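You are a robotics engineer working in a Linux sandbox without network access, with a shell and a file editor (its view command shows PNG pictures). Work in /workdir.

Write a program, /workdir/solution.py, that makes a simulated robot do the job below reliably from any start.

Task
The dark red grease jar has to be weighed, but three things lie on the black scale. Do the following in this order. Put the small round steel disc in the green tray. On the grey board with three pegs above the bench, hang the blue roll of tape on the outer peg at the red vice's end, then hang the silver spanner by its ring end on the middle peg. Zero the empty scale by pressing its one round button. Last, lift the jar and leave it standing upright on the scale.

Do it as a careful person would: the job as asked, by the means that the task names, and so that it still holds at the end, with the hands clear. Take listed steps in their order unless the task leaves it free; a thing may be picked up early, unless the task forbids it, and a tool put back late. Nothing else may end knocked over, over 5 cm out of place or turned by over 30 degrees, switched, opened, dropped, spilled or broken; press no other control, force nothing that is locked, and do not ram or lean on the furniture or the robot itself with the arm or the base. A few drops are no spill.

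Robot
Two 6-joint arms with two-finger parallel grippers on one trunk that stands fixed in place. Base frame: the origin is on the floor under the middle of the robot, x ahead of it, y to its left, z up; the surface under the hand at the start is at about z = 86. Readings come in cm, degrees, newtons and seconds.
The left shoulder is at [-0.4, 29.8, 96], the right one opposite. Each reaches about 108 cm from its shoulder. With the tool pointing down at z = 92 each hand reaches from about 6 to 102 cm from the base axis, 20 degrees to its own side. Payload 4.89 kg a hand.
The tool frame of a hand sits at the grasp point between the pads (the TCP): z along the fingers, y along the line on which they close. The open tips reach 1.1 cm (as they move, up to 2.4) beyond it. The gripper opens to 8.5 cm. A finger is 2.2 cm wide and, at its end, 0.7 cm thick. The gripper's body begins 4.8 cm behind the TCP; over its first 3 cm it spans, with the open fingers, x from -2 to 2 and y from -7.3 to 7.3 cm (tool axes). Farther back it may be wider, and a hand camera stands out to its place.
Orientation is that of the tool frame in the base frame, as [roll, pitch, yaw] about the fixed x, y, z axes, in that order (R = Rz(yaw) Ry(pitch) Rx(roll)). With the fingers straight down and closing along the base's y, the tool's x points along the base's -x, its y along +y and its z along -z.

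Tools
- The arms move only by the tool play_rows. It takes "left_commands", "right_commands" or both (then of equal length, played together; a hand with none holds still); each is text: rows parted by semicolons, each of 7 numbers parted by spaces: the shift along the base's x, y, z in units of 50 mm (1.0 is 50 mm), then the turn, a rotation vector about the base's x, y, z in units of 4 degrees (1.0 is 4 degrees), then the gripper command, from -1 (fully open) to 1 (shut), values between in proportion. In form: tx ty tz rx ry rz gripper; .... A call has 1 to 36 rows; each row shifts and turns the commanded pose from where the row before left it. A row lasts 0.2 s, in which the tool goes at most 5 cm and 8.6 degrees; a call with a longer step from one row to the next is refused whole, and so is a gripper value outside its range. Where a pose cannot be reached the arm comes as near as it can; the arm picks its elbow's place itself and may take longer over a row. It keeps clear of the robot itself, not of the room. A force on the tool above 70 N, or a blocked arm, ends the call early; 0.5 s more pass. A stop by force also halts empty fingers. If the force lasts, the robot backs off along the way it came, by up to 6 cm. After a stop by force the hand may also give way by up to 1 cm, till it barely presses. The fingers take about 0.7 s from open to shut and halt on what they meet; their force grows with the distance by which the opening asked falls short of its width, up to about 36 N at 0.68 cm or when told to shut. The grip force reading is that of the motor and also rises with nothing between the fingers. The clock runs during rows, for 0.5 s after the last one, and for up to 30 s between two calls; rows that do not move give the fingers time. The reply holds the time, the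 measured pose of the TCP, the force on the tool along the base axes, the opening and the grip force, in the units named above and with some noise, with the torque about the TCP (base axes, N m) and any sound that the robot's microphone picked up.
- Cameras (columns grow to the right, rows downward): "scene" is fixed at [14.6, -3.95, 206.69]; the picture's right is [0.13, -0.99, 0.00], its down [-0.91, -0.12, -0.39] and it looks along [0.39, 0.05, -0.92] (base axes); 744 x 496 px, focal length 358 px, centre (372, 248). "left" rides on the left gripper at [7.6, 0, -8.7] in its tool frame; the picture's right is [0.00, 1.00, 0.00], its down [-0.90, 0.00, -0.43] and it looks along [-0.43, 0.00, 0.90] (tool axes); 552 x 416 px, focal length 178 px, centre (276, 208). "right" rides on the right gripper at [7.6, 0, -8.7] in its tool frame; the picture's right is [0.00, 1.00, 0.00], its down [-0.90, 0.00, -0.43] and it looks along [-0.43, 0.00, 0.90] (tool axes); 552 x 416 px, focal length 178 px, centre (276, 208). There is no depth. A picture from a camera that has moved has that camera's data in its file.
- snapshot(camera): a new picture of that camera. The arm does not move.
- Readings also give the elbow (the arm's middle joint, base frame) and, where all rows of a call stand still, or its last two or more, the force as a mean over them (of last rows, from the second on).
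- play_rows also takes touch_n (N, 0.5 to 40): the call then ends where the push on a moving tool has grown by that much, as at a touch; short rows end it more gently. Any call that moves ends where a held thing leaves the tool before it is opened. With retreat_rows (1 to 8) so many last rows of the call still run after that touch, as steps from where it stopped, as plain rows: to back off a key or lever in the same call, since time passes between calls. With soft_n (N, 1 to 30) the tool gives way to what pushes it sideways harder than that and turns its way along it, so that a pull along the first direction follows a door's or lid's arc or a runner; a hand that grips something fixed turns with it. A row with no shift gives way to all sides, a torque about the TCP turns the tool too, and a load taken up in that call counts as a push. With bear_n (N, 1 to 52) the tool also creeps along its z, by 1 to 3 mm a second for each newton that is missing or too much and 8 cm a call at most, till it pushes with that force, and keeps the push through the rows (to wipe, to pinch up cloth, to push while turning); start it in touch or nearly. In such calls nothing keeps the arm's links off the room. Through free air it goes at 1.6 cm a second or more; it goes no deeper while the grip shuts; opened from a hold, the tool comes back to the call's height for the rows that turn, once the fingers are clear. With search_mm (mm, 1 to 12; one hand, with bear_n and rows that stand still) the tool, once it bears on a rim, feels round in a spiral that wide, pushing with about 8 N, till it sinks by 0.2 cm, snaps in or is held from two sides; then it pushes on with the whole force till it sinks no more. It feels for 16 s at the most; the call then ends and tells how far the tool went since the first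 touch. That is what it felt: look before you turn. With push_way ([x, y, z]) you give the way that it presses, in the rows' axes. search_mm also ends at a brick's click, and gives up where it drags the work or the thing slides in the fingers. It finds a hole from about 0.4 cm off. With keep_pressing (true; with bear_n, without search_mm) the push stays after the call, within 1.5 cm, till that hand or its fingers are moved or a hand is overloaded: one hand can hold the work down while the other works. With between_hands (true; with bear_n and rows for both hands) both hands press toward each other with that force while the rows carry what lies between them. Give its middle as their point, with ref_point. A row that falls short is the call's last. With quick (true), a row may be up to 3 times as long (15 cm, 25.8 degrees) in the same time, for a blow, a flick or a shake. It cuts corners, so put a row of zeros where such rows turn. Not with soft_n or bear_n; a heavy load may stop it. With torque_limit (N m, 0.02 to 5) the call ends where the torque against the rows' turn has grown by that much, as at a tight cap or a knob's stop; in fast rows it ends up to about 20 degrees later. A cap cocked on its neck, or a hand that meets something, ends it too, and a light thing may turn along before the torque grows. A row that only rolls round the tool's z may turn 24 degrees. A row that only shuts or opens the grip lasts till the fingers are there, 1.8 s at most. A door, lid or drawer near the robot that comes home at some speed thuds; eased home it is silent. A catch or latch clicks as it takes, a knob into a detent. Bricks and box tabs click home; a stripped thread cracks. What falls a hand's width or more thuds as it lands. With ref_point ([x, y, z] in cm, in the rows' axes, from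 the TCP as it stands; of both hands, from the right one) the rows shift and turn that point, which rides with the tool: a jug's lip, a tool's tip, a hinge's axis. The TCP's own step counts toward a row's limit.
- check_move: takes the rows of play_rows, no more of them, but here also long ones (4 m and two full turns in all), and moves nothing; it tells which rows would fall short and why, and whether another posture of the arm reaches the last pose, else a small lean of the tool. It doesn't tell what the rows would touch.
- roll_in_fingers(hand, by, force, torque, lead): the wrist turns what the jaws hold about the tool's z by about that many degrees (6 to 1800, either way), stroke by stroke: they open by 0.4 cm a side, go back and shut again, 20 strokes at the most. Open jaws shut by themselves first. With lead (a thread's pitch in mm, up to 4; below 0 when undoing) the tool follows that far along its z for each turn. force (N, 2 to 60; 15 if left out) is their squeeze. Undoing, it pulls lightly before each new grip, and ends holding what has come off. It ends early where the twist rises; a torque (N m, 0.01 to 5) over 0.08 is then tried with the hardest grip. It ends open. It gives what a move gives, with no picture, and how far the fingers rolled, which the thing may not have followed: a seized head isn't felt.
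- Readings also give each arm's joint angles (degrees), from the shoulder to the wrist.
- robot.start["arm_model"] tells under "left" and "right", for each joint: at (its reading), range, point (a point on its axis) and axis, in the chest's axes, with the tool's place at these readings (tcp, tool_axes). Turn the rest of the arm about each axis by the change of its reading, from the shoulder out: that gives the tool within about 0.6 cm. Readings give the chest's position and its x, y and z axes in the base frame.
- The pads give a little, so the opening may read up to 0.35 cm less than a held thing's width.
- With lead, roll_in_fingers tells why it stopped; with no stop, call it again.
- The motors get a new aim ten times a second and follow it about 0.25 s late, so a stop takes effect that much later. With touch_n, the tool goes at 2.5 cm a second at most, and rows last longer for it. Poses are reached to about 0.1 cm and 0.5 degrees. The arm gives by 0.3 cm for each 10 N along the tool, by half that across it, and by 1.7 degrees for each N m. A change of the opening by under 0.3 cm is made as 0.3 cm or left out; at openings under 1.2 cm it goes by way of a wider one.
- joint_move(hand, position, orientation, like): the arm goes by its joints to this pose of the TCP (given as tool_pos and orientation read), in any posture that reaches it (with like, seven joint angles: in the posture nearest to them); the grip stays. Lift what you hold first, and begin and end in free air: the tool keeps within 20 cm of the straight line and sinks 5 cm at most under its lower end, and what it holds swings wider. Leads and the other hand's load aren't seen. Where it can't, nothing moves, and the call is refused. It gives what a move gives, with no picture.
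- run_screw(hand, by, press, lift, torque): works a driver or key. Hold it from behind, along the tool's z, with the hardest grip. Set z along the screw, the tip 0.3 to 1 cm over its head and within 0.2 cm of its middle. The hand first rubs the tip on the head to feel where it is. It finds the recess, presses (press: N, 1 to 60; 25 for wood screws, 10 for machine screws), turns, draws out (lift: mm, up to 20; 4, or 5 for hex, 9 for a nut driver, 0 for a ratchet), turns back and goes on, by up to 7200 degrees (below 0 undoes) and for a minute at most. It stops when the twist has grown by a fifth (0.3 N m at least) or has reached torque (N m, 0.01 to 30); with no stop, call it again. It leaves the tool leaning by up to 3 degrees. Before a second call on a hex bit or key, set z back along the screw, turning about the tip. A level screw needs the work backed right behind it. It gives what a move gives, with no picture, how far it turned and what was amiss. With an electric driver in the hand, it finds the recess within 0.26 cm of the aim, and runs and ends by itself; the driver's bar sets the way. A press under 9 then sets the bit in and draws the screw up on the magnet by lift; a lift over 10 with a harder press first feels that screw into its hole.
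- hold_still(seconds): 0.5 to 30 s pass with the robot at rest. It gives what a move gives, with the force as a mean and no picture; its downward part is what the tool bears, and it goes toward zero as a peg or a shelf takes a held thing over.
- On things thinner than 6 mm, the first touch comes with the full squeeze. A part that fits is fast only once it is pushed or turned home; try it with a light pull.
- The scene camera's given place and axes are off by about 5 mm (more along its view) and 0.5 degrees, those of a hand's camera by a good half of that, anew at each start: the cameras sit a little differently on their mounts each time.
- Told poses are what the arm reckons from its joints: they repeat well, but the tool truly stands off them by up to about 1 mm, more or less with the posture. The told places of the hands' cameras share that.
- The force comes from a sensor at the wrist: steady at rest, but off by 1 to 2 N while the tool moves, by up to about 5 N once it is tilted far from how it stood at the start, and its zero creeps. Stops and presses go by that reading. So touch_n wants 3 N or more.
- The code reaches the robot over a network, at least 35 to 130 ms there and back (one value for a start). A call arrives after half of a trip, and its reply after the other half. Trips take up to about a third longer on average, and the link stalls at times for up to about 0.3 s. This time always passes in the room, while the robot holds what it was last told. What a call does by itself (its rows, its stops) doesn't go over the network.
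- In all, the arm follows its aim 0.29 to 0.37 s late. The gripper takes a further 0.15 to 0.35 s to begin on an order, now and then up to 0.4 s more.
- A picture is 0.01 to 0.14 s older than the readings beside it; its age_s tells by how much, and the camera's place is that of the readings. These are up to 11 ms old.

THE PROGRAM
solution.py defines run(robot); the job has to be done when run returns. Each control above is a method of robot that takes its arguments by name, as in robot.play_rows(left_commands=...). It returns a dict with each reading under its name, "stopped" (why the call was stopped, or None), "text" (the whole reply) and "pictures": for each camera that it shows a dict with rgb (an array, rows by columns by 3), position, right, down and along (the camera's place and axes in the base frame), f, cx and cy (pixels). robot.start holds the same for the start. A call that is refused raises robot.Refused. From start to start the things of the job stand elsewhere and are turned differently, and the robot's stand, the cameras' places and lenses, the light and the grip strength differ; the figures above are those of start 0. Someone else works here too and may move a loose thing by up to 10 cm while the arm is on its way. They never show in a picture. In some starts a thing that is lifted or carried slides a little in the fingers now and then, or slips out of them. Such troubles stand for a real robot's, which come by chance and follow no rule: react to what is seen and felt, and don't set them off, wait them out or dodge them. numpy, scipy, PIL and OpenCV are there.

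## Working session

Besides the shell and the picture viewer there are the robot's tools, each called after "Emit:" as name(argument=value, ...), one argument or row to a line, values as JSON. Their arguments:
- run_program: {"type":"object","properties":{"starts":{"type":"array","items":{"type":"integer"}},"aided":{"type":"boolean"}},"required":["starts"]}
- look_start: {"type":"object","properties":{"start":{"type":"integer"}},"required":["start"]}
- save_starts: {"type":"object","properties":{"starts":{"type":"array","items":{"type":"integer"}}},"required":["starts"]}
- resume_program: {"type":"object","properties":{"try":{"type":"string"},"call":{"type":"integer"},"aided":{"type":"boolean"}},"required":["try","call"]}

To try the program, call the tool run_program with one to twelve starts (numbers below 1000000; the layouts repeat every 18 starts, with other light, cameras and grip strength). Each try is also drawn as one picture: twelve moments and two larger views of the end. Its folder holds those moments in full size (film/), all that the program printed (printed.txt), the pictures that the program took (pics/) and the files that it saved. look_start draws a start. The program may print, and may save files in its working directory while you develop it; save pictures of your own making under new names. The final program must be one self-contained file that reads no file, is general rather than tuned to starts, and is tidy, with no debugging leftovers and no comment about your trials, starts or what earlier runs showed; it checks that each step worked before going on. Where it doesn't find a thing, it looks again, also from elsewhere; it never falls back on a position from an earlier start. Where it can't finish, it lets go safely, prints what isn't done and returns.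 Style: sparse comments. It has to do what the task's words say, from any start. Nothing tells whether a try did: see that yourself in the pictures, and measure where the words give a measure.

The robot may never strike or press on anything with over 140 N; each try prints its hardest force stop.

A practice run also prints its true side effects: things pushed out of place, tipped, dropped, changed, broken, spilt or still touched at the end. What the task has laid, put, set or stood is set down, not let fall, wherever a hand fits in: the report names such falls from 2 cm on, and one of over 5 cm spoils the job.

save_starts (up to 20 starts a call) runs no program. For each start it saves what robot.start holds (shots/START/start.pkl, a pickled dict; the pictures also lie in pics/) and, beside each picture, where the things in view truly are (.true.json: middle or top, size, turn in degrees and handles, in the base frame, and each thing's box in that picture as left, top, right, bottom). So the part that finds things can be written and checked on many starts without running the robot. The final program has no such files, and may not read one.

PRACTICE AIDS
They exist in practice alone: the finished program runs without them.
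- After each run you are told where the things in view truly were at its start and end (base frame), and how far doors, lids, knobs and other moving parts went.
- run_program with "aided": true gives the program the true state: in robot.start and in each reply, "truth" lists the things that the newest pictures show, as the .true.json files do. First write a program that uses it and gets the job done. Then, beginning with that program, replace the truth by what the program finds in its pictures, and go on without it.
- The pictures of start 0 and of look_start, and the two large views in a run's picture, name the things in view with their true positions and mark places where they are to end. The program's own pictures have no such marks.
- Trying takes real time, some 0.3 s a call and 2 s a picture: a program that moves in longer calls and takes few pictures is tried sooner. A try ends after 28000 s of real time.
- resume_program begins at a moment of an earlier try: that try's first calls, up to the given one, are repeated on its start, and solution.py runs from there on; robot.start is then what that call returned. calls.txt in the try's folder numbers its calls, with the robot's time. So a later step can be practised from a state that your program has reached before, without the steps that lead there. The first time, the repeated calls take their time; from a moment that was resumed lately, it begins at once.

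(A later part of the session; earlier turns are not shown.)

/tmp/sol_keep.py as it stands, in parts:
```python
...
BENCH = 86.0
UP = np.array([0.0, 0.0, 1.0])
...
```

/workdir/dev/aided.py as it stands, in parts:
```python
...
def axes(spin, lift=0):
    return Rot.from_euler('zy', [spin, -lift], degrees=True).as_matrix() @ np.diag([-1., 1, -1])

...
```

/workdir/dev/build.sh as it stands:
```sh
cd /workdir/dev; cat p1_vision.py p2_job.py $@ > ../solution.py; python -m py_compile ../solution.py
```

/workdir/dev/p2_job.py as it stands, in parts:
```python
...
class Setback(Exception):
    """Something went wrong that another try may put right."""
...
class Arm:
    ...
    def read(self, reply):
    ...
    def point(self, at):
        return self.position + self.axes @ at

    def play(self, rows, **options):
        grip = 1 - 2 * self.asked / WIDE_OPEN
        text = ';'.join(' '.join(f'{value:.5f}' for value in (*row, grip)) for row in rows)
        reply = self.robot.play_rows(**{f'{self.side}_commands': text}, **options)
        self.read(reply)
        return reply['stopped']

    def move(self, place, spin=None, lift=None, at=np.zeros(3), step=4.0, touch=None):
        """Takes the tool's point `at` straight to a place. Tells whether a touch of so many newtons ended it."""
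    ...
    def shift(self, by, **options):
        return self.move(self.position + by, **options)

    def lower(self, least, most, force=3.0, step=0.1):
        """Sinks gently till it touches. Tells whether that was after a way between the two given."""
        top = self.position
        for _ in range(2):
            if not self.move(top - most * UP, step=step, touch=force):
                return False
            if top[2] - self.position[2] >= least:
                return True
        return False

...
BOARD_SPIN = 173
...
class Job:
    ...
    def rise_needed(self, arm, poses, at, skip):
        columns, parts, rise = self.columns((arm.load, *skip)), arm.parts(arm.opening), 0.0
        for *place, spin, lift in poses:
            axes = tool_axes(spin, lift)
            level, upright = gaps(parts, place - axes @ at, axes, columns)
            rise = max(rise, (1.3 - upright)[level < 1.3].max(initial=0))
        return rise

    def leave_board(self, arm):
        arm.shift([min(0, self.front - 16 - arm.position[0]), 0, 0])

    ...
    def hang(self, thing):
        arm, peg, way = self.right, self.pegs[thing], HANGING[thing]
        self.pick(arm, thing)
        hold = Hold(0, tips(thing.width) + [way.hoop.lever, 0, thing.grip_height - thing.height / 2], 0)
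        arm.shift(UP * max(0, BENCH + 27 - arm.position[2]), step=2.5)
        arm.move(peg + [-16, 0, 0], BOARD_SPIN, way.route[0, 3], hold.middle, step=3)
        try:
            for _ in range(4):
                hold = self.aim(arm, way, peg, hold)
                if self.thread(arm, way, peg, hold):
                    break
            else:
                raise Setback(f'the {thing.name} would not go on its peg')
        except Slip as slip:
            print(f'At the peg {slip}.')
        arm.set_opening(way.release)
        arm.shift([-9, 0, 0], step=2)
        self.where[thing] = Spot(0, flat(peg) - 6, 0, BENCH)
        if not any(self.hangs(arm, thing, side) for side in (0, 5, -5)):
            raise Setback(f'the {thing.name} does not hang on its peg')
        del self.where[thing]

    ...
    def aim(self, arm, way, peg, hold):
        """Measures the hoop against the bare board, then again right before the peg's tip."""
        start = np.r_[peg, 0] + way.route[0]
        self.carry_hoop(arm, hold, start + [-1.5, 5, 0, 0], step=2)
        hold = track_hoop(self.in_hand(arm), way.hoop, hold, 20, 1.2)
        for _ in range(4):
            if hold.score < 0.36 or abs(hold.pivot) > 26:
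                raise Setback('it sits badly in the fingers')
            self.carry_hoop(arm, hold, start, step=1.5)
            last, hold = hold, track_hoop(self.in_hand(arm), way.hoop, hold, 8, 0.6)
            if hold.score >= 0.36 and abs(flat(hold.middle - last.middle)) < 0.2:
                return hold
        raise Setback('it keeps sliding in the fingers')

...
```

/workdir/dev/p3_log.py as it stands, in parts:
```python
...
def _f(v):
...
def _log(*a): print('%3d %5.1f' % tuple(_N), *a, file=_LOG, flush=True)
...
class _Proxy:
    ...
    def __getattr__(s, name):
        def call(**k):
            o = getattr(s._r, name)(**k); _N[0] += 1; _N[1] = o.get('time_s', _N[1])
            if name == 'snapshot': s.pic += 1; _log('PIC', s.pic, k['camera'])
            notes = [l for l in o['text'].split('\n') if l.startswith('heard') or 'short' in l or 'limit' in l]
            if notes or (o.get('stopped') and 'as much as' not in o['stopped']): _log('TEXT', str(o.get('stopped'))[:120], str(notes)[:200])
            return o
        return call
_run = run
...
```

```bash
cd /workdir; cp /tmp/sol_keep.py solution.py; for d in runs/00[1-6]_start*; do grep -n -i -B2 "left the tool\|slip" $d/printed.txt | cut -c1-170 | sed "s|^|$(basename $d) |"; done | head -70
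```

```text
005_start2 61-129.1 go [ 87.66   4.   134.18 175.    52.  ] [82.46, 4.47, 130.9] j6 -156.4 F [0.1, -0.5, -2.3] op 1.31 40.7  
005_start2 62-133.6 go [ 89.74   4.   132.45 175.    52.  ] [84.63, 4.48, 129.15] j6 -157.1 F [-0.4, -0.5, -2.8] op 1.31 40.8  
005_start2 63:136.1 go [ 90.4   4.  132.1 175.   70. ] [85.69, 4.54, 127.98] j6 -161.4 F [0.3, -0.6, -2.5] op 0.0 32.5 stopped in row 10 (right hand): the held thing left the tool; 
005_start3 90-190.3 go [ 35.63  17.81 106.31   0.     0.  ] [35.61, 17.78, 106.24] j6 51.8 F [0.4, 0.3, -7.6] op 3.99 33.7  
005_start3 91-[0.12, 0.14, -7.72]
005_start3 92:193.1 go [ 39.8   -4.5  106.29   0.     0.  ] [36.79, 11.72, 106.22] j6 47.9 F [-0.2, 0.1, 0.2] op 0.0 11.7 stopped in row 4 (right hand): the held thing left the tool
005_start4 14- 31.3 grip [38.5, -13.52, 90.28] j6 22.8 F [0.0, 0.3, 0.2] op 3.16 22.9  
005_start4 15- 32.8 go [ 38.5  -13.52  95.28   0.     0.  ] [38.45, -13.53, 95.3] j6 23.3 F [0.4, 0.0, -0.6] op 2.48 1.0  
005_start4 16: 33.4 go [ 38.5 -13.5 110.    0.    0. ] [38.44, -13.53, 95.52] j6 23.3 F [-0.1, 0.3, 0.0] op 0.0 14.3 stopped in row 1 (right hand): the held thing left the tool; the
005_start7 53-113.8 go [ 39.53 -18.24  90.24 103.     0.  ] [39.53, -18.27, 90.25] j6 -87.2 F [0.8, 0.7, -0.1] op 3.2 0.1  
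005_start7 54-115.3 grip [39.53, -18.27, 90.25] j6 -87.2 F [0.8, 0.3, 0.3] op 1.32 44.5  
005_start7 55:116.9 go [ 39.53 -18.27  95.25 103.     0.  ] [39.51, -18.26, 95.27] j6 -86.7 F [1.2, -0.3, 0.5] op 0.0 34.5 stopped in row 4 (right hand): the held thing left the too
005_start9 13- 30.8 go [ 42.11 -19.3   90.28   0.     0.  ] [42.13, -19.3, 90.27] j6 13.7 F [-0.9, 0.1, 0.4] op 4.64 0.0  
005_start9 14- 33.0 grip [42.13, -19.29, 90.27] j6 13.7 F [-0.8, 0.1, 0.4] op 3.15 34.0  
005_start9 15: 34.4 go [ 42.13 -19.29  95.27   0.     0.  ] [42.13, -19.32, 95.26] j6 14.0 F [-0.6, 0.2, -0.3] op 0.0 26.9 stopped in row 4 (right hand): the held thing left the too
006_start12 32- 61.1 go [32.31 -6.16 90.11  0.    0.  ] [32.32, -6.23, 90.17] j6 35.9 F [0.1, 0.9, 3.0] op 8.0 0.9  
006_start12 33- 63.4 grip [32.31, -6.19, 90.26] j6 35.9 F [-0.2, 0.3, 4.8] op 2.81 21.8  
006_start12 34: 64.2 go [32.31 -6.19 95.26  0.    0.  ] [32.27, -6.24, 91.11] j6 36.6 F [0.1, 0.8, 0.0] op 2.81 21.1 stopped in row 1 (right hand): the held thing left the tool; the 
006_start13 54-109.3 grip [53.07, -13.71, 90.2] j6 -93.3 F [0.1, -0.1, 0.3] op 1.35 41.3  
006_start13 55-110.8 go [ 53.07 -13.71  95.2  110.     0.  ] [53.02, -13.76, 95.19] j6 -93.1 F [0.0, -0.2, -1.1] op 1.35 40.6  
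006_start13 56:112.3 go [ 53.02 -13.73 110.   110.     0.  ] [53.07, -13.7, 110.01] j6 -93.1 F [-0.3, -0.3, -0.1] op 0.0 30.2 stopped in row 4 (right hand): the held thing left the t
006_start14 32- 59.7 go [48.51 -5.98 89.8   0.    0.  ] [48.42, -6.02, 89.76] j6 26.5 F [-0.2, 0.6, 0.0] op 7.84 0.1  
006_start14 33- 61.3 grip [48.45, -6.0, 90.17] j6 26.4 F [-2.0, -1.8, 9.6] op 0.0 14.8  
006_start14 34: 62.4 go [48.45 -6.   95.17  0.    0.  ] [48.44, -6.01, 93.0] j6 26.4 F [-0.5, 0.0, -0.4] op 0.0 20.0 stopped in row 3 (right hand): the held thing left the tool; the 
006_start15 62-133.8 go [ 89.89   4.   132.32 175.    52.  ] [84.0, 4.6, 127.89] j6 -156.7 F [0.2, 0.1, 0.2] op 1.22 22.9  
006_start15 63-137.6 go [ 90.35   4.   132.08 175.    70.  ] [85.91, 4.6, 125.86] j6 -164.7 F [0.8, 0.5, 1.2] op 1.22 22.7  
006_start15 64:140.9 go [ 90.9   4.  132.  174.   85. ] [88.36, 4.79, 125.0] j6 -171.1 F [1.1, 0.2, 3.2] op 0.0 18.8 stopped in row 13 (right hand): the held thing left the tool; the
006_start15 --
006_start15 89-189.2 go [ 47.8   19.1  101.76   0.     0.  ] [47.77, 19.12, 101.78] j6 45.4 F [0.1, -0.5, 1.1] op 6.48 0.1  
006_start15 90-191.4 grip [47.76, 19.13, 101.79] j6 45.2 F [-0.1, -0.5, 1.0] op 4.0 22.7  
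006_start15 91:193.2 go [ 47.76  19.13 106.29   0.     0.  ] [47.8, 19.12, 106.3] j6 45.2 F [-0.6, -0.3, 0.0] op 0.0 16.5 stopped in row 5 (right hand): the held thing left the tool;
```

```bash
cd /workdir; cat > dev/ed.py <<'E'
class Ed:
    def __init__(s,p): s.p='/workdir/dev/'+p; s.s=open(s.p).read()
    def __call__(s,a,b):
        assert s.s.count(a)==1,(s.s.count(a),a); s.s=s.s.replace(a,b)
    def __enter__(s): return s
    def __exit__(s,t,*a):
        if t is None: open(s.p,'w').write(s.s)
E
python3 - <<'E'
import sys; sys.path.insert(0,'dev')
from ed import Ed
with Ed('p2_job.py') as rep:
    rep("""    def lower(self, least""","""    def roll(self, spin):
        count = 1 + int(abs(spin - self.spin) / 20)
        if self.play([np.r_[0, 0, 0, self.axes[:, 2] * (self.spin - spin) / count / 4]] * count):
            raise Setback(f'the {self.side} hand was stopped while turning')

    def lower(self, least""")
    rep("""        arm.shift(UP * max(0, BENCH + 27 - arm.position[2]), step=2.5)
        arm.move(peg + [-16, 0, 0], BOARD_SPIN, way.route[0, 3], hold.middle, step=3)
""","""        sweep = [(*arm.position, spin, arm.lift) for spin in np.linspace(arm.spin, BOARD_SPIN, 25)]
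        rise = self.rise_needed(arm, sweep, np.zeros(3), ()) + thing.radius * np.sin(np.radians(arm.lift))
        if rise > 0.3:
            arm.shift(rise * UP, step=2.5)
        arm.roll(BOARD_SPIN)
        arm.move([min(arm.position[0], self.front - 22), arm.position[1], BENCH + 27], step=3.5) if arm.position[2] < BENCH + 26 else None
""")
    rep("""start + [-1.5, 5, 0, 0], step=2)""","""start + [-1.5, 5, 0, 0], step=3.2)""")
with Ed('p3_log.py') as rep:
    rep("""            return o
        return call""","""            if 'truth' in o and 'right_tool_pos' in o and _J and _J[0].right.load:
                ld = _J[0].right.load; R = Rotation.from_euler('xyz', o['right_orientation'], degrees=True).as_matrix()
                for t in o['truth']:
                    if t['name'].endswith(ld.name): _log('HELD', ld.name, _f((np.array(t.get('centre', t.get('middle'))) - o['right_tool_pos']) @ R), 'op', o['right_opening'])
            return o
        return call
_J = []; _init = Job.__init__
def _init2(self, r): _init(self, r); _J.append(self)
Job.__init__ = _init2""")
E
python3 - <<'E'
import sys; sys.path.insert(0,'/workdir/dev')
from ed import Ed
with Ed('p2_job.py') as rep:
    rep("""        arm.move([min(arm.position[0], self.front - 22), arm.position[1], BENCH + 27], step=3.5) if arm.position[2] < BENCH + 26 else None
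""","""        arm.shift(UP * max(0, BENCH + 27 - arm.position[2]), step=3.5)
        self.leave_board(arm)
""")
    rep("""        arm.shift([min(0, self.front - 16 - arm.position[0]), 0, 0])""","""        if arm.position[0] > self.front - 16:
            arm.shift([self.front - 16 - arm.position[0], 0, 0])""")
E
sh dev/build.sh p3_log.py; sed -n '/def hang(self/,/def in_hand/p' dev/p2_job.py
```

```text
    def hang(self, thing):
        arm, peg, way = self.right, self.pegs[thing], HANGING[thing]
        self.pick(arm, thing)
        hold = Hold(0, tips(thing.width) + [way.hoop.lever, 0, thing.grip_height - thing.height / 2], 0)
        sweep = [(*arm.position, spin, arm.lift) for spin in np.linspace(arm.spin, BOARD_SPIN, 25)]
        rise = self.rise_needed(arm, sweep, np.zeros(3), ()) + thing.radius * np.sin(np.radians(arm.lift))
        if rise > 0.3:
            arm.shift(rise * UP, step=2.5)
        arm.roll(BOARD_SPIN)
        arm.shift(UP * max(0, BENCH + 27 - arm.position[2]), step=3.5)
        self.leave_board(arm)
        try:
            for _ in range(4):
                hold = self.aim(arm, way, peg, hold)
                if self.thread(arm, way, peg, hold):
                    break
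            else:
                raise Setback(f'the {thing.name} would not go on its peg')
        except Slip as slip:
            print(f'At the peg {slip}.')
        arm.set_opening(way.release)
        arm.shift([-9, 0, 0], step=2)
        self.where[thing] = Spot(0, flat(peg) - 6, 0, BENCH)
        if not any(self.hangs(arm, thing, side) for side in (0, 5, -5)):
            raise Setback(f'the {thing.name} does not hang on its peg')
        del self.where[thing]

    def in_hand(self, arm):
```

```bash
cd /workdir; python3 - <<'E'
import sys; sys.path.insert(0,'/workdir/dev')
from ed import Ed
with Ed('p2_job.py') as rep:
    rep("""            print(f'At the peg {slip}.')
""","""            if arm.point(hold.middle)[0] < peg[0] - 1:
                raise
            print(f'At the peg {slip}.')
""")
E
sh dev/build.sh p3_log.py
```

```text
(no output)
```

Emit:
run_program(
  starts=[29,31,32,33,34,35,36,38],
  aided=true,
)

```text
start 29: the program ran to its end; ended at 302 s after 196 calls; force stops 0; side effects: none; picture: runs/012_start29/film.png
truly, at the start (base frame, cm): steel setting disc middle [45.4, -13.4, 88.3], turned -73.0 degrees; green pass tray middle [84.2, -8.7, 87.5], turned 12.0 degrees; insulating tape middle [46.4, -4.0, 88.7], turned -7.0 degrees; right peg top [93.0, -12.0, 132.3], turned -90.0 degrees; spanner middle [57.8, -10.0, 88.2], turned -90.0 degrees; middle peg top [93.0, 4.0, 132.3], turned -90.0 degrees; parts scale tare button middle [42.9, -15.5, 87.9], slid to -0.0 (shut 0.0, open 0.2); grease jar middle [37.1, 8.0, 93.5], turned 8.0 degrees; parts scale pan top [53.3, -10.0, 87.8], turned -90.0 degrees
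truly, at the end (base frame, cm): steel setting disc middle [83.9, -8.6, 86.9], turned -74.0 degrees; green pass tray middle [84.2, -8.7, 87.5], turned 12.0 degrees; insulating tape middle [92.4, -12.0, 130.6], turned 92.0 degrees; right peg top [93.0, -12.0, 132.3], turned -90.0 degrees; spanner middle [92.8, 4.0, 124.0], turned 180.0 degrees; middle peg top [93.0, 4.0, 132.3], turned -90.0 degrees; parts scale tare button middle [42.9, -15.5, 87.9], slid to -0.0 (shut 0.0, open 0.2); grease jar middle [53.3, -9.9, 95.3], turned 10.0 degrees; parts scale pan top [53.3, -10.0, 87.8], turned -90.0 degrees
truly, parts that move: parts scale tare button slides from 0 (shut) to 2 (open) mm: -0 at the start, -0 to 1.3 on the way, -0 at the end; gauge plunger slides from 0 (shut) to 40 (open) mm: -0 at the start, -0 to -0 on the way, -0 at the end; hand valve lever turns from -20 (shut) to 20 (open) degrees: -20 at the start, -20 to -20 on the way, -20 at the end; throttle knob turns from -90 (shut) to 90 (open) degrees: 90 at the start, 90 to 90 on the way, 90 at the end; test cylinder rod slides from 0 (shut) to 60 (open) mm: 0 at the start, 0 to 0 on the way, 0 at the end; vice jaw slides from 0 (shut) to 80 (open) mm: -0 at the start, -0 to -0 on the way, -0 at the end; vice screw bar turns from 0 (shut) to 200 (open) degrees: -0 at the start, -0 to -0 on the way, -0 at the end
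Trying again: the jar slipped out of the fingers.
Done.
sim 302 s, cpu 11 s

start 31: the program ran to its end; ended at 271 s after 172 calls; force stops 0; side effects: none; picture: runs/012_start31/film.png
truly, at the start (base frame, cm): steel setting disc middle [43.5, -20.6, 88.3], turned 71.0 degrees; green pass tray middle [70.6, -16.4, 87.5], turned 159.0 degrees; insulating tape middle [41.8, -9.8, 88.7], turned 173.0 degrees; right peg top [93.0, -17.0, 132.3], turned -90.0 degrees; spanner middle [52.9, -13.4, 88.2], turned 110.0 degrees; middle peg top [93.0, -1.0, 132.3], turned -90.0 degrees; parts scale tare button middle [37.2, -20.5, 87.9], slid to -0.0 (shut 0.0, open 0.2); grease jar middle [44.2, 17.3, 93.5], turned -2.0 degrees; parts scale pan top [47.6, -15.0, 87.8], turned -90.0 degrees
truly, at the end (base frame, cm): steel setting disc middle [71.0, -16.6, 86.9], turned 101.0 degrees; green pass tray middle [70.6, -16.4, 87.5], turned 159.0 degrees; insulating tape middle [92.5, -17.0, 130.6], turned -87.0 degrees; right peg top [93.0, -17.0, 132.3], turned -90.0 degrees; spanner middle [93.2, -1.0, 124.0], turned 155.0 degrees; middle peg top [93.0, -1.0, 132.3], turned -90.0 degrees; parts scale tare button middle [37.2, -20.5, 87.9], slid to -0.0 (shut 0.0, open 0.2); grease jar middle [47.6, -14.9, 95.3], turned -2.0 degrees; parts scale pan top [47.6, -15.0, 87.8], turned -90.0 degrees
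truly, parts that move: parts scale tare button slides from 0 (shut) to 2 (open) mm: -0 at the start, -0 to 1.3 on the way, -0 at the end; gauge plunger slides from 0 (shut) to 40 (open) mm: -0 at the start, -0 to -0 on the way, -0 at the end; hand valve lever turns from -20 (shut) to 20 (open) degrees: -20 at the start, -20 to -20 on the way, -20 at the end; throttle knob turns from -90 (shut) to 90 (open) degrees: 90 at the start, 90 to 90 on the way, 90 at the end; test cylinder rod slides from 0 (shut) to 60 (open) mm: 0 at the start, 0 to 0 on the way, 0 at the end; vice jaw slides from 0 (shut) to 80 (open) mm: -0 at the start, -0 to -0 on the way, -0 at the end; vice screw bar turns from 0 (shut) to 200 (open) degrees: -0 at the start, -0 to -0 on the way, -0 at the end
Done.
sim 271 s, cpu 10 s

start 32: the program ran to its end; ended at 274 s after 168 calls; force stops 0; side effects: none; picture: runs/012_start32/film.png
truly, at the start (base frame, cm): steel setting disc middle [49.3, -13.5, 88.3], turned -91.0 degrees; green pass tray middle [91.8, -17.8, 87.5], turned 180.0 degrees; insulating tape middle [48.5, -6.0, 88.7], turned 99.0 degrees; right peg top [98.0, -12.0, 132.3], turned -90.0 degrees; spanner middle [56.6, -11.8, 88.2], turned 98.0 degrees; middle peg top [98.0, 4.0, 132.3], turned -90.0 degrees; parts scale tare button middle [39.9, -15.5, 87.9], slid to -0.0 (shut 0.0, open 0.2); grease jar middle [36.4, 15.2, 93.5], turned 33.0 degrees; parts scale pan top [50.3, -10.0, 87.8], turned -90.0 degrees
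truly, at the end (base frame, cm): steel setting disc middle [91.4, -17.5, 86.9], turned -90.0 degrees; green pass tray middle [91.8, -17.8, 87.5], turned 180.0 degrees; insulating tape middle [97.3, -12.1, 130.6], turned -91.0 degrees; right peg top [98.0, -12.0, 132.3], turned -90.0 degrees; spanner middle [97.8, 3.8, 124.0], turned -125.0 degrees; middle peg top [98.0, 4.0, 132.3], turned -90.0 degrees; parts scale tare button middle [39.9, -15.5, 87.9], slid to -0.0 (shut 0.0, open 0.2); grease jar middle [50.2, -9.8, 95.3], turned 33.0 degrees; parts scale pan top [50.3, -10.0, 87.8], turned -90.0 degrees
truly, parts that move: parts scale tare button slides from 0 (shut) to 2 (open) mm: -0 at the start, -0 to 1.4 on the way, -0 at the end; gauge plunger slides from 0 (shut) to 40 (open) mm: -0 at the start, -0 to -0 on the way, -0 at the end; hand valve lever turns from -20 (shut) to 20 (open) degrees: -20 at the start, -20 to -20 on the way, -20 at the end; throttle knob turns from -90 (shut) to 90 (open) degrees: 90 at the start, 90 to 90 on the way, 90 at the end; test cylinder rod slides from 0 (shut) to 60 (open) mm: 0 at the start, 0 to 0 on the way, 0 at the end; vice jaw slides from 0 (shut) to 80 (open) mm: -0 at the start, -0 to -0 on the way, -0 at the end; vice screw bar turns from 0 (shut) to 200 (open) degrees: -0 at the start, -0 to -0 on the way, -0 at the end
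Done.
sim 274 s, cpu 10 s

start 33: the program ran to its end; ended at 272 s after 172 calls; force stops 0; side effects: none; picture: runs/012_start33/film.png
truly, at the start (base frame, cm): steel setting disc middle [48.7, -17.0, 88.3], turned 13.0 degrees; green pass tray middle [92.2, -7.6, 87.5], turned 165.0 degrees; insulating tape middle [43.8, -6.2, 88.7], turned -85.0 degrees; right peg top [93.0, -12.0, 132.3], turned -90.0 degrees; spanner middle [53.9, -10.0, 88.2], turned -90.0 degrees; middle peg top [93.0, 4.0, 132.3], turned -90.0 degrees; parts scale tare button middle [39.0, -15.5, 87.9], slid to -0.0 (shut 0.0, open 0.2); grease jar middle [47.8, 19.1, 93.5], turned 176.0 degrees; parts scale pan top [49.4, -10.0, 87.8], turned -90.0 degrees
truly, at the end (base frame, cm): steel setting disc middle [91.9, -7.1, 86.9], turned 14.0 degrees; green pass tray middle [92.2, -7.6, 87.5], turned 165.0 degrees; insulating tape middle [92.5, -12.0, 130.6], turned 91.0 degrees; right peg top [93.0, -12.0, 132.3], turned -90.0 degrees; spanner middle [93.1, 4.0, 124.0], turned 162.0 degrees; middle peg top [93.0, 4.0, 132.3], turned -90.0 degrees; parts scale tare button middle [39.0, -15.5, 87.9], slid to -0.0 (shut 0.0, open 0.2); grease jar middle [49.1, -9.8, 95.3], turned 176.0 degrees; parts scale pan top [49.4, -10.0, 87.8], turned -90.0 degrees
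truly, parts that move: parts scale tare button slides from 0 (shut) to 2 (open) mm: -0 at the start, -0 to 1.6 on the way, -0 at the end; gauge plunger slides from 0 (shut) to 40 (open) mm: -0 at the start, -0 to -0 on the way, -0 at the end; hand valve lever turns from -20 (shut) to 20 (open) degrees: -20 at the start, -20 to -20 on the way, -20 at the end; throttle knob turns from -90 (shut) to 90 (open) degrees: 90 at the start, 90 to 90 on the way, 90 at the end; test cylinder rod slides from 0 (shut) to 60 (open) mm: 0 at the start, 0 to 0 on the way, 0 at the end; vice jaw slides from 0 (shut) to 80 (open) mm: -0 at the start, -0 to -0 on the way, -0 at the end; vice screw bar turns from 0 (shut) to 200 (open) degrees: -0 at the start, -0 to -0 on the way, -0 at the end
Done.
sim 272 s, cpu 10 s

start 34: the program ran to its end; ended at 275 s after 172 calls; force stops 0; side effects: none; picture: runs/012_start34/film.png
truly, at the start (base frame, cm): steel setting disc middle [33.1, -16.5, 88.3], turned 127.0 degrees; green pass tray middle [75.2, -21.9, 87.5], turned 30.0 degrees; insulating tape middle [35.0, -6.1, 88.7], turned 156.0 degrees; right peg top [93.0, -17.0, 132.3], turned -90.0 degrees; spanner middle [44.3, -11.7, 88.2], turned -90.0 degrees; middle peg top [93.0, -1.0, 132.3], turned -90.0 degrees; parts scale tare button middle [29.4, -17.2, 87.9], slid to -0.0 (shut 0.0, open 0.2); grease jar middle [34.0, 16.8, 93.5], turned -91.0 degrees; parts scale pan top [39.8, -11.7, 87.8], turned -90.0 degrees
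truly, at the end (base frame, cm): steel setting disc middle [74.4, -21.9, 86.9], turned -162.0 degrees; green pass tray middle [75.2, -21.9, 87.5], turned 30.0 degrees; insulating tape middle [92.4, -17.1, 130.6], turned -89.0 degrees; right peg top [93.0, -17.0, 132.3], turned -90.0 degrees; spanner middle [93.1, -1.0, 124.0], turned 158.0 degrees; middle peg top [93.0, -1.0, 132.3], turned -90.0 degrees; parts scale tare button middle [29.4, -17.2, 87.9], slid to -0.0 (shut 0.0, open 0.2); grease jar middle [39.5, -11.4, 95.3], turned -91.0 degrees; parts scale pan top [39.8, -11.7, 87.8], turned -90.0 degrees
truly, parts that move: parts scale tare button slides from 0 (shut) to 2 (open) mm: -0 at the start, -0 to 1.4 on the way, -0 at the end; gauge plunger slides from 0 (shut) to 40 (open) mm: -0 at the start, -0 to -0 on the way, -0 at the end; hand valve lever turns from -20 (shut) to 20 (open) degrees: -20 at the start, -20 to -20 on the way, -20 at the end; throttle knob turns from -90 (shut) to 90 (open) degrees: 90 at the start, 90 to 90 on the way, 90 at the end; test cylinder rod slides from 0 (shut) to 60 (open) mm: 0 at the start, 0 to 0 on the way, 0 at the end; vice jaw slides from 0 (shut) to 80 (open) mm: -0 at the start, -0 to -0 on the way, -0 at the end; vice screw bar turns from 0 (shut) to 200 (open) degrees: -0 at the start, -0 to -0 on the way, -0 at the end
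Done.
sim 275 s, cpu 10 s

start 35: the program ran to its end; ended at 351 s after 226 calls; force stops 0; side effects: spanner on the floor; picture: runs/012_start35/film.png
truly, at the start (base frame, cm): steel setting disc middle [36.4, -14.0, 88.3], turned -90.0 degrees; green pass tray middle [76.6, -14.8, 87.5], turned 10.0 degrees; insulating tape middle [36.3, -7.3, 88.7], turned -174.0 degrees; right peg top [98.0, -12.0, 132.3], turned -90.0 degrees; spanner middle [46.9, -10.9, 88.2], turned -83.0 degrees; middle peg top [98.0, 4.0, 132.3], turned -90.0 degrees; parts scale tare button middle [29.5, -15.5, 87.9], slid to -0.0 (shut 0.0, open 0.2); grease jar middle [43.7, 15.0, 93.5], turned 75.0 degrees; parts scale pan top [39.9, -10.0, 87.8], turned -90.0 degrees
truly, at the end (base frame, cm): steel setting disc middle [76.6, -15.2, 86.9], turned -122.0 degrees; green pass tray middle [76.6, -14.8, 87.5], turned 10.0 degrees; insulating tape middle [97.3, -12.1, 130.6], turned 73.0 degrees; right peg top [98.0, -12.0, 132.3], turned -90.0 degrees; spanner middle [137.8, 25.5, 0.4], turned -50.0 degrees; middle peg top [98.0, 4.0, 132.3], turned -90.0 degrees; parts scale tare button middle [29.5, -15.5, 87.9], slid to -0.0 (shut 0.0, open 0.2); grease jar middle [43.7, 15.0, 93.5], turned 75.0 degrees; parts scale pan top [39.9, -10.0, 87.8], turned -90.0 degrees
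truly, parts that move: parts scale tare button slides from 0 (shut) to 2 (open) mm: -0 at the start, -0 to -0 on the way, -0 at the end; gauge plunger slides from 0 (shut) to 40 (open) mm: -0 at the start, -0 to -0 on the way, -0 at the end; hand valve lever turns from -20 (shut) to 20 (open) degrees: -20 at the start, -20 to -20 on the way, -20 at the end; throttle knob turns from -90 (shut) to 90 (open) degrees: 90 at the start, 90 to 90 on the way, 90 at the end; test cylinder rod slides from 0 (shut) to 60 (open) mm: 0 at the start, 0 to 0 on the way, 0 at the end; vice jaw slides from 0 (shut) to 80 (open) mm: -0 at the start, -0 to -0 on the way, -0 at the end; vice screw bar turns from 0 (shut) to 200 (open) degrees: -0 at the start, -0 to -0 on the way, -0 at the end; red air valve lever turns from 90 (shut) to 0 (open) degrees: 0 at the start, 0 to 0 on the way, 0 at the end
Trying again: the spanner slipped out of the fingers.
Giving up: the spanner was not found. Not done: hang the spanner on the middle peg; zero the scale; stand the jar on the scale.
sim 351 s, cpu 38 s

start 36: the program ran to its end; ended at 269 s after 169 calls; force stops 0; side effects: none; picture: runs/012_start36/film.png
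truly, at the start (base frame, cm): steel setting disc middle [30.3, -12.7, 88.3], turned -120.0 degrees; green pass tray middle [72.7, -18.7, 87.5], turned -151.0 degrees; insulating tape middle [29.1, -4.2, 88.7], turned 166.0 degrees; right peg top [93.0, -12.0, 132.3], turned -90.0 degrees; spanner middle [40.4, -9.2, 88.2], turned -108.0 degrees; middle peg top [93.0, 4.0, 132.3], turned -90.0 degrees; parts scale tare button middle [26.1, -15.5, 87.9], slid to -0.0 (shut 0.0, open 0.2); grease jar middle [24.5, 13.9, 93.5], turned -13.0 degrees; parts scale pan top [36.5, -10.0, 87.8], turned -90.0 degrees
truly, at the end (base frame, cm): steel setting disc middle [73.1, -18.7, 86.9], turned -140.0 degrees; green pass tray middle [72.7, -18.7, 87.5], turned -151.0 degrees; insulating tape middle [92.5, -12.1, 130.6], turned -89.0 degrees; right peg top [93.0, -12.0, 132.3], turned -90.0 degrees; spanner middle [92.9, 4.0, 124.0], turned 158.0 degrees; middle peg top [93.0, 4.0, 132.3], turned -90.0 degrees; parts scale tare button middle [26.1, -15.5, 87.9], slid to -0.0 (shut 0.0, open 0.2); grease jar middle [36.4, -9.9, 95.3], turned -13.0 degrees; parts scale pan top [36.5, -10.0, 87.8], turned -90.0 degrees
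truly, parts that move: parts scale tare button slides from 0 (shut) to 2 (open) mm: -0 at the start, -0 to 1.3 on the way, -0 at the end; gauge plunger slides from 0 (shut) to 40 (open) mm: -0 at the start, -0 to -0 on the way, -0 at the end; hand valve lever turns from -20 (shut) to 20 (open) degrees: -20 at the start, -20 to -20 on the way, -20 at the end; throttle knob turns from -90 (shut) to 90 (open) degrees: 90 at the start, 90 to 90 on the way, 90 at the end; test cylinder rod slides from 0 (shut) to 60 (open) mm: 0 at the start, 0 to 0 on the way, 0 at the end; vice jaw slides from 0 (shut) to 80 (open) mm: -0 at the start, -0 to -0 on the way, -0 at the end; vice screw bar turns from 0 (shut) to 200 (open) degrees: -0 at the start, -0 to -0 on the way, -0 at the end
Done.
sim 269 s, cpu 9 s

start 38: the program ran to its end; ended at 376 s after 241 calls; force stops 0; side effects: spanner on the floor; picture: runs/012_start38/film.png
truly, at the start (base frame, cm): steel setting disc middle [27.1, -12.9, 88.3], turned 27.0 degrees; green pass tray middle [61.1, -10.7, 87.5], turned 78.0 degrees; insulating tape middle [27.2, -5.3, 88.7], turned -27.0 degrees; right peg top [93.0, -12.0, 132.3], turned -90.0 degrees; spanner middle [36.8, -10.0, 88.2], turned -90.0 degrees; middle peg top [93.0, 4.0, 132.3], turned -90.0 degrees; parts scale tare button middle [21.9, -15.5, 87.9], slid to -0.0 (shut 0.0, open 0.2); grease jar middle [48.6, 11.1, 93.5], turned 132.0 degrees; parts scale pan top [32.3, -10.0, 87.8], turned -90.0 degrees
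truly, at the end (base frame, cm): steel setting disc middle [60.9, -10.9, 86.9], turned 53.0 degrees; green pass tray middle [61.1, -10.7, 87.5], turned 78.0 degrees; insulating tape middle [92.5, -12.0, 130.6], turned 93.0 degrees; right peg top [93.0, -12.0, 132.3], turned -90.0 degrees; spanner middle [121.5, 15.8, 0.4], turned 122.0 degrees; middle peg top [93.0, 4.0, 132.3], turned -90.0 degrees; parts scale tare button middle [21.9, -15.5, 87.9], slid to -0.0 (shut 0.0, open 0.2); grease jar middle [48.6, 11.1, 93.5], turned 132.0 degrees; parts scale pan top [32.3, -10.0, 87.8], turned -90.0 degrees
truly, parts that move: parts scale tare button slides from 0 (shut) to 2 (open) mm: -0 at the start, -0 to -0 on the way, -0 at the end; gauge plunger slides from 0 (shut) to 40 (open) mm: -0 at the start, -0 to -0 on the way, -0 at the end; hand valve lever turns from -20 (shut) to 20 (open) degrees: -20 at the start, -20 to -20 on the way, -20 at the end; throttle knob turns from -90 (shut) to 90 (open) degrees: 90 at the start, 90 to 90 on the way, 90 at the end; test cylinder rod slides from 0 (shut) to 60 (open) mm: 0 at the start, 0 to 0 on the way, 0 at the end; vice jaw slides from 0 (shut) to 80 (open) mm: -0 at the start, -0 to -0 on the way, -0 at the end; vice screw bar turns from 0 (shut) to 200 (open) degrees: -0 at the start, -0 to -0 on the way, -0 at the end; red air valve lever turns from 90 (shut) to 0 (open) degrees: 0 at the start, 0 to 0 on the way, 0 at the end
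Trying again: the spanner slipped out of the fingers.
Trying again: the spanner slipped out of the fingers.
Trying again: the spanner slipped out of the fingers.
Giving up: the spanner was not found. Not done: hang the spanner on the middle peg; zero the scale; stand the jar on the scale.
sim 376 s, cpu 38 s
```

```bash
cd /workdir; for s in 35 38; do echo == $s; grep -A1 "HELD\|RAISED" runs/012_start$s/log.txt | grep "HELD\|RAISED\|move\|track" | awk '/HELD/{h=$0; next} {print substr(h,1,52), "|", substr($0,11,12), $0 ~ /pos/ ? substr($0,index($0,"pos"),40) : substr($0,11,70); h=""}' | grep -v "disc" | head -75; done
```

```text
== 35
 64  98.2 HELD tape [-0.11 0.03 1.14] op 6.16 | move [36.22  pos [36.19 -7.33 92.84] sp -0 li 0 F [ 0
 66 102.6 HELD tape [-0.05 -0.03 1.41] op 6.16 | move [36.17  pos [36.16 -7.34 113.11] sp 173 li -0 F 
 67 107.1 HELD tape [-0.16 0.01 1.41] op 6.05 | move [90.27  pos [89.23 -6.90 132.26] sp 173 li 82 F 
 69 109.4 HELD tape [-0.14 0.00 1.45] op 6.05 | move [91.77  pos [89.98 -12.12 132.73] sp 173 li 82 F
 71 110.7 HELD tape [-0.11 0.01 1.41] op 6.05 | move [91.77  pos [89.92 -12.01 132.81] sp 173 li 82 F
 72 112.2 HELD tape [-0.08 0.04 1.44] op 6.05 | move [92.42  pos [90.58 -12.08 132.78] sp 173 li 82 F
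 73 113.7 HELD tape [-0.13 0.05 1.48] op 6.05 | move [93.06  pos [91.25 -12.05 132.73] sp 173 li 82 F
 74 115.2 HELD tape [-0.09 0.06 1.47] op 6.05 | move [93.71  pos [91.85 -12.06 132.78] sp 173 li 83 F
 75 116.7 HELD tape [-0.18 0.04 1.38] op 6.05 | move [94.35  pos [92.55 -11.99 132.76] sp 173 li 83 F
 76 118.1 HELD tape [-0.12 0.06 1.47] op 6.05 | move [94.99  pos [93.16 -12.16 132.70] sp 173 li 83 F
 77 119.6 HELD tape [-0.19 0.05 1.40] op 6.05 | move [95.64  pos [93.73 -11.97 132.86] sp 173 li 83 F
 78 121.1 HELD tape [-0.12 -0.02 1.47] op 6.05 | move [96.28  pos [94.45 -12.04 132.67] sp 173 li 84 F
 79 122.6 HELD tape [-0.14 -0.03 1.40] op 6.05 | move [96.93  pos [95.12 -12.04 132.69] sp 173 li 84 F
 80 124.1 HELD tape [-0.12 0.04 1.42] op 6.05 | move [97.57  pos [95.70 -12.08 132.78] sp 173 li 84 F
 82 130.1 HELD tape [-0.13 0.02 1.45] op 6.05 | move [95.70  pos [95.67 -12.10 130.98] sp 173 li 84 F
104 165.4 HELD spanner [-0.24 0.14 2.05] op 1.37 | move [46.73  pos [46.74 -10.77 93.25] sp -83 li -0 F 
106 170.5 HELD spanner [-0.31 0.06 2.29] op 1.37 | move [46.74  pos [46.71 -10.78 112.99] sp 173 li 0 F 
107 174.4 HELD spanner [-0.43 0.04 2.52] op 1.2 | move [91.13  pos [85.29 9.99 128.80] sp 173 li 55 F [
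109 176.1 HELD spanner [-19.12 -4.04 39.62] op 0.0 | move RAISED  move RAISED Slip('the spanner slipped out of the fingers')
 | pick RAISED  pick RAISED Failure('the spanner was not found')
 | move [33.35  pos [33.40 -10.68 108.25] sp 0 li 0 F [-
== 38
 64  96.9 HELD tape [0.04 -0.02 1.10] op 6.22 | move [27.26  pos [27.24 -5.18 92.80] sp -0 li -0 F [ 
 66 101.4 HELD tape [0.01 0.01 1.05] op 6.22 | move [27.27  pos [27.20 -5.29 113.05] sp 173 li -0 F 
 67 106.1 HELD tape [-0.00 0.03 1.00] op 6.22 | move [85.02  pos [84.01 -7.07 132.64] sp 173 li 82 F 
 69 108.4 HELD tape [0.04 -0.00 1.05] op 6.22 | move [86.52  pos [85.55 -12.00 132.61] sp 173 li 82 F
 71 109.7 HELD tape [0.06 0.00 1.05] op 6.22 | move [86.52  pos [85.55 -11.99 132.58] sp 173 li 82 F
 72 111.2 HELD tape [0.02 -0.03 1.10] op 6.22 | move [87.16  pos [86.11 -12.03 132.63] sp 173 li 82 F
 73 112.7 HELD tape [0.06 -0.07 1.06] op 6.22 | move [87.80  pos [86.84 -12.06 132.57] sp 173 li 82 F
 74 114.2 HELD tape [0.05 -0.09 1.07] op 6.22 | move [88.45  pos [87.43 -12.08 132.58] sp 173 li 83 F
 75 115.7 HELD tape [0.08 -0.02 1.04] op 6.22 | move [89.09  pos [88.16 -11.91 132.55] sp 173 li 83 F
 76 117.0 HELD tape [0.05 0.00 1.04] op 6.22 | move [89.74  pos [88.76 -11.99 132.58] sp 173 li 83 F
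 77 118.5 HELD tape [0.02 -0.06 1.07] op 6.22 | move [90.38  pos [89.43 -12.06 132.50] sp 173 li 83 F
 78 120.0 HELD tape [0.03 -0.01 1.04] op 6.22 | move [91.03  pos [89.96 -12.01 132.58] sp 173 li 84 F
 79 121.5 HELD tape [0.01 -0.01 1.07] op 6.22 | move [91.67  pos [90.74 -12.01 132.51] sp 173 li 84 F
 80 122.8 HELD tape [-0.04 -0.06 1.06] op 6.22 | move [92.32  pos [91.25 -11.96 132.54] sp 173 li 84 F
 82 128.7 HELD tape [0.04 -0.07 1.05] op 6.22 | move [91.25  pos [91.25 -11.96 130.76] sp 173 li 84 F
104 163.9 HELD spanner [-0.30 0.20 5.01] op 0.0 | move RAISED  move RAISED Slip('the spanner slipped out of the fingers')
 | pick RAISED  pick RAISED Slip('the spanner slipped out of the fingers')
120 189.0 HELD spanner [-0.31 0.10 5.09] op 0.63 | move [37.35  pos [37.28 -9.78 93.29] sp -92 li 0 F [0
137 214.5 HELD spanner [-0.27 0.05 2.06] op 1.37 | move [37.57  pos [37.55 -9.83 93.26] sp -93 li 0 F [-
139 219.9 HELD spanner [-0.52 0.11 2.38] op 1.33 | move [37.57  pos [37.52 -9.86 112.98] sp 173 li 0 F [
140 223.9 HELD spanner [-18.33 -2.66 32.11] op 0.0 | move RAISED  move RAISED Slip('the spanner slipped out of the fingers')
 | pick RAISED  pick RAISED Failure('the spanner was not found')
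 | move [27.25  pos [27.22 -27.89 108.39] sp 0 li 0 F [0
```

```bash
cd /workdir; for s in 29 31 32 33 34 35 36 38; do echo "== $s"; for t in disc tape spanner jar; do echo -n "$t: "; grep "HELD $t" runs/012_start$s/log.txt | tr -d '[]' | awk '{z=$7; x=$5; if (NR==1 || (z-lz)^2+(x-lx)^2>0.03) {printf "(%s: %s %s) ", $2,x,z; lz=z; lx=x}} END{print ""}'; done; done; grep -h "track_hoop" runs/0{08,09,12}_start*/log.txt | tr -d '[]' | awk '$6>5 && $5>0.36{printf "%s/%s/%s/%s  ", $5,$6,$8,$9}'
```

```text
== 29
disc: (59.5: 0.02 2.00) 
tape: (102.8: 0.07 1.10) 
spanner: (172.5: 0.00 2.10) 
jar: (260.7: 0.11 8.26) (263.5: 3.69 11.85) (283.2: 0.19 8.21) 
== 31
disc: (57.2: -0.34 1.96) 
tape: (101.4: -0.31 1.12) 
spanner: (169.1: -0.48 2.14) 
jar: (251.8: -0.15 8.24) 
== 32
disc: (60.6: -0.25 1.93) 
tape: (100.8: -0.24 1.02) (114.6: -0.05 1.04) 
spanner: (169.2: -0.29 1.98) (179.0: -0.47 2.07) 
jar: (254.5: -0.06 8.29) 
== 33
disc: (59.5: 0.23 1.90) 
tape: (100.6: 0.28 1.02) 
spanner: (168.2: -0.38 2.06) 
jar: (252.1: -0.09 8.16) 
== 34
disc: (59.3: 0.19 1.97) 
tape: (101.5: 0.28 1.83) 
spanner: (171.0: -0.33 2.05) (174.6: -0.41 2.21) 
jar: (256.2: -0.09 8.22) (260.9: 0.03 8.53) 
== 35
disc: (60.2: -0.24 1.94) 
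tape: (98.2: -0.11 1.14) (102.6: -0.05 1.41) 
spanner: (165.4: -0.24 2.05) (168.7: -0.34 2.33) (174.4: -0.43 2.52) (176.1: -19.12 39.62) 
jar: 
== 36
disc: (57.0: -0.37 1.97) 
tape: (97.5: -0.41 1.12) (106.4: -0.62 1.13) 
spanner: (164.1: -0.48 2.07) 
jar: (250.0: -0.14 8.25) 
== 38
disc: (58.8: 0.07 1.95) 
tape: (96.9: 0.04 1.10) 
spanner: (163.9: -0.30 5.01) (214.5: -0.27 2.06) (218.0: -0.48 2.44) (223.9: -18.33 32.11) 
jar: 
0.58/7.28/2.23/0  0.54/7.23/1.77/4  0.62/7.25/1.19/0  0.57/7.28/1.19/0  0.63/7.35/1.67/0  0.59/7.31/1.83/4  0.62/7.18/1.55/0  0.54/7.19/1.61/0  0.63/7.35/1.12/0  0.60/7.31/1.26/4  0.62/7.30/1.91/0  0.54/7.37/1.91/0  0.61/7.40/1.53/4  0.55/7.39/1.29/4  0.62/7.28/1.48/0  0.58/7.32/1.51/4  0.61/7.25/1.60/0  0.57/7.28/1.69/4  0.59/7.47/1.69/8  0.54/7.46/1.54/4  0.62/7.40/1.55/4  0.58/7.41/1.50/4  0.60/7.35/1.10/0  0.54/7.33/1.08/4  0.61/7.20/1.41/0  0.54/7.29/1.54/4  0.64/7.32/1.75/0  0.59/7.39/1.83/4  0.64/7.30/1.87/0  0.58/7.35/1.84/0  0.63/7.08/2.20/0  0.57/7.18/2.02/0  0.63/7.28/1.05/0  0.60/7.28/1.18/4  0.62/7.18/1.41/0  0.53/7.13/1.56/4  0.62/6.96/2.47/0  0.59/7.37/1.72/0  0.52/7.40/1.97/0  
```

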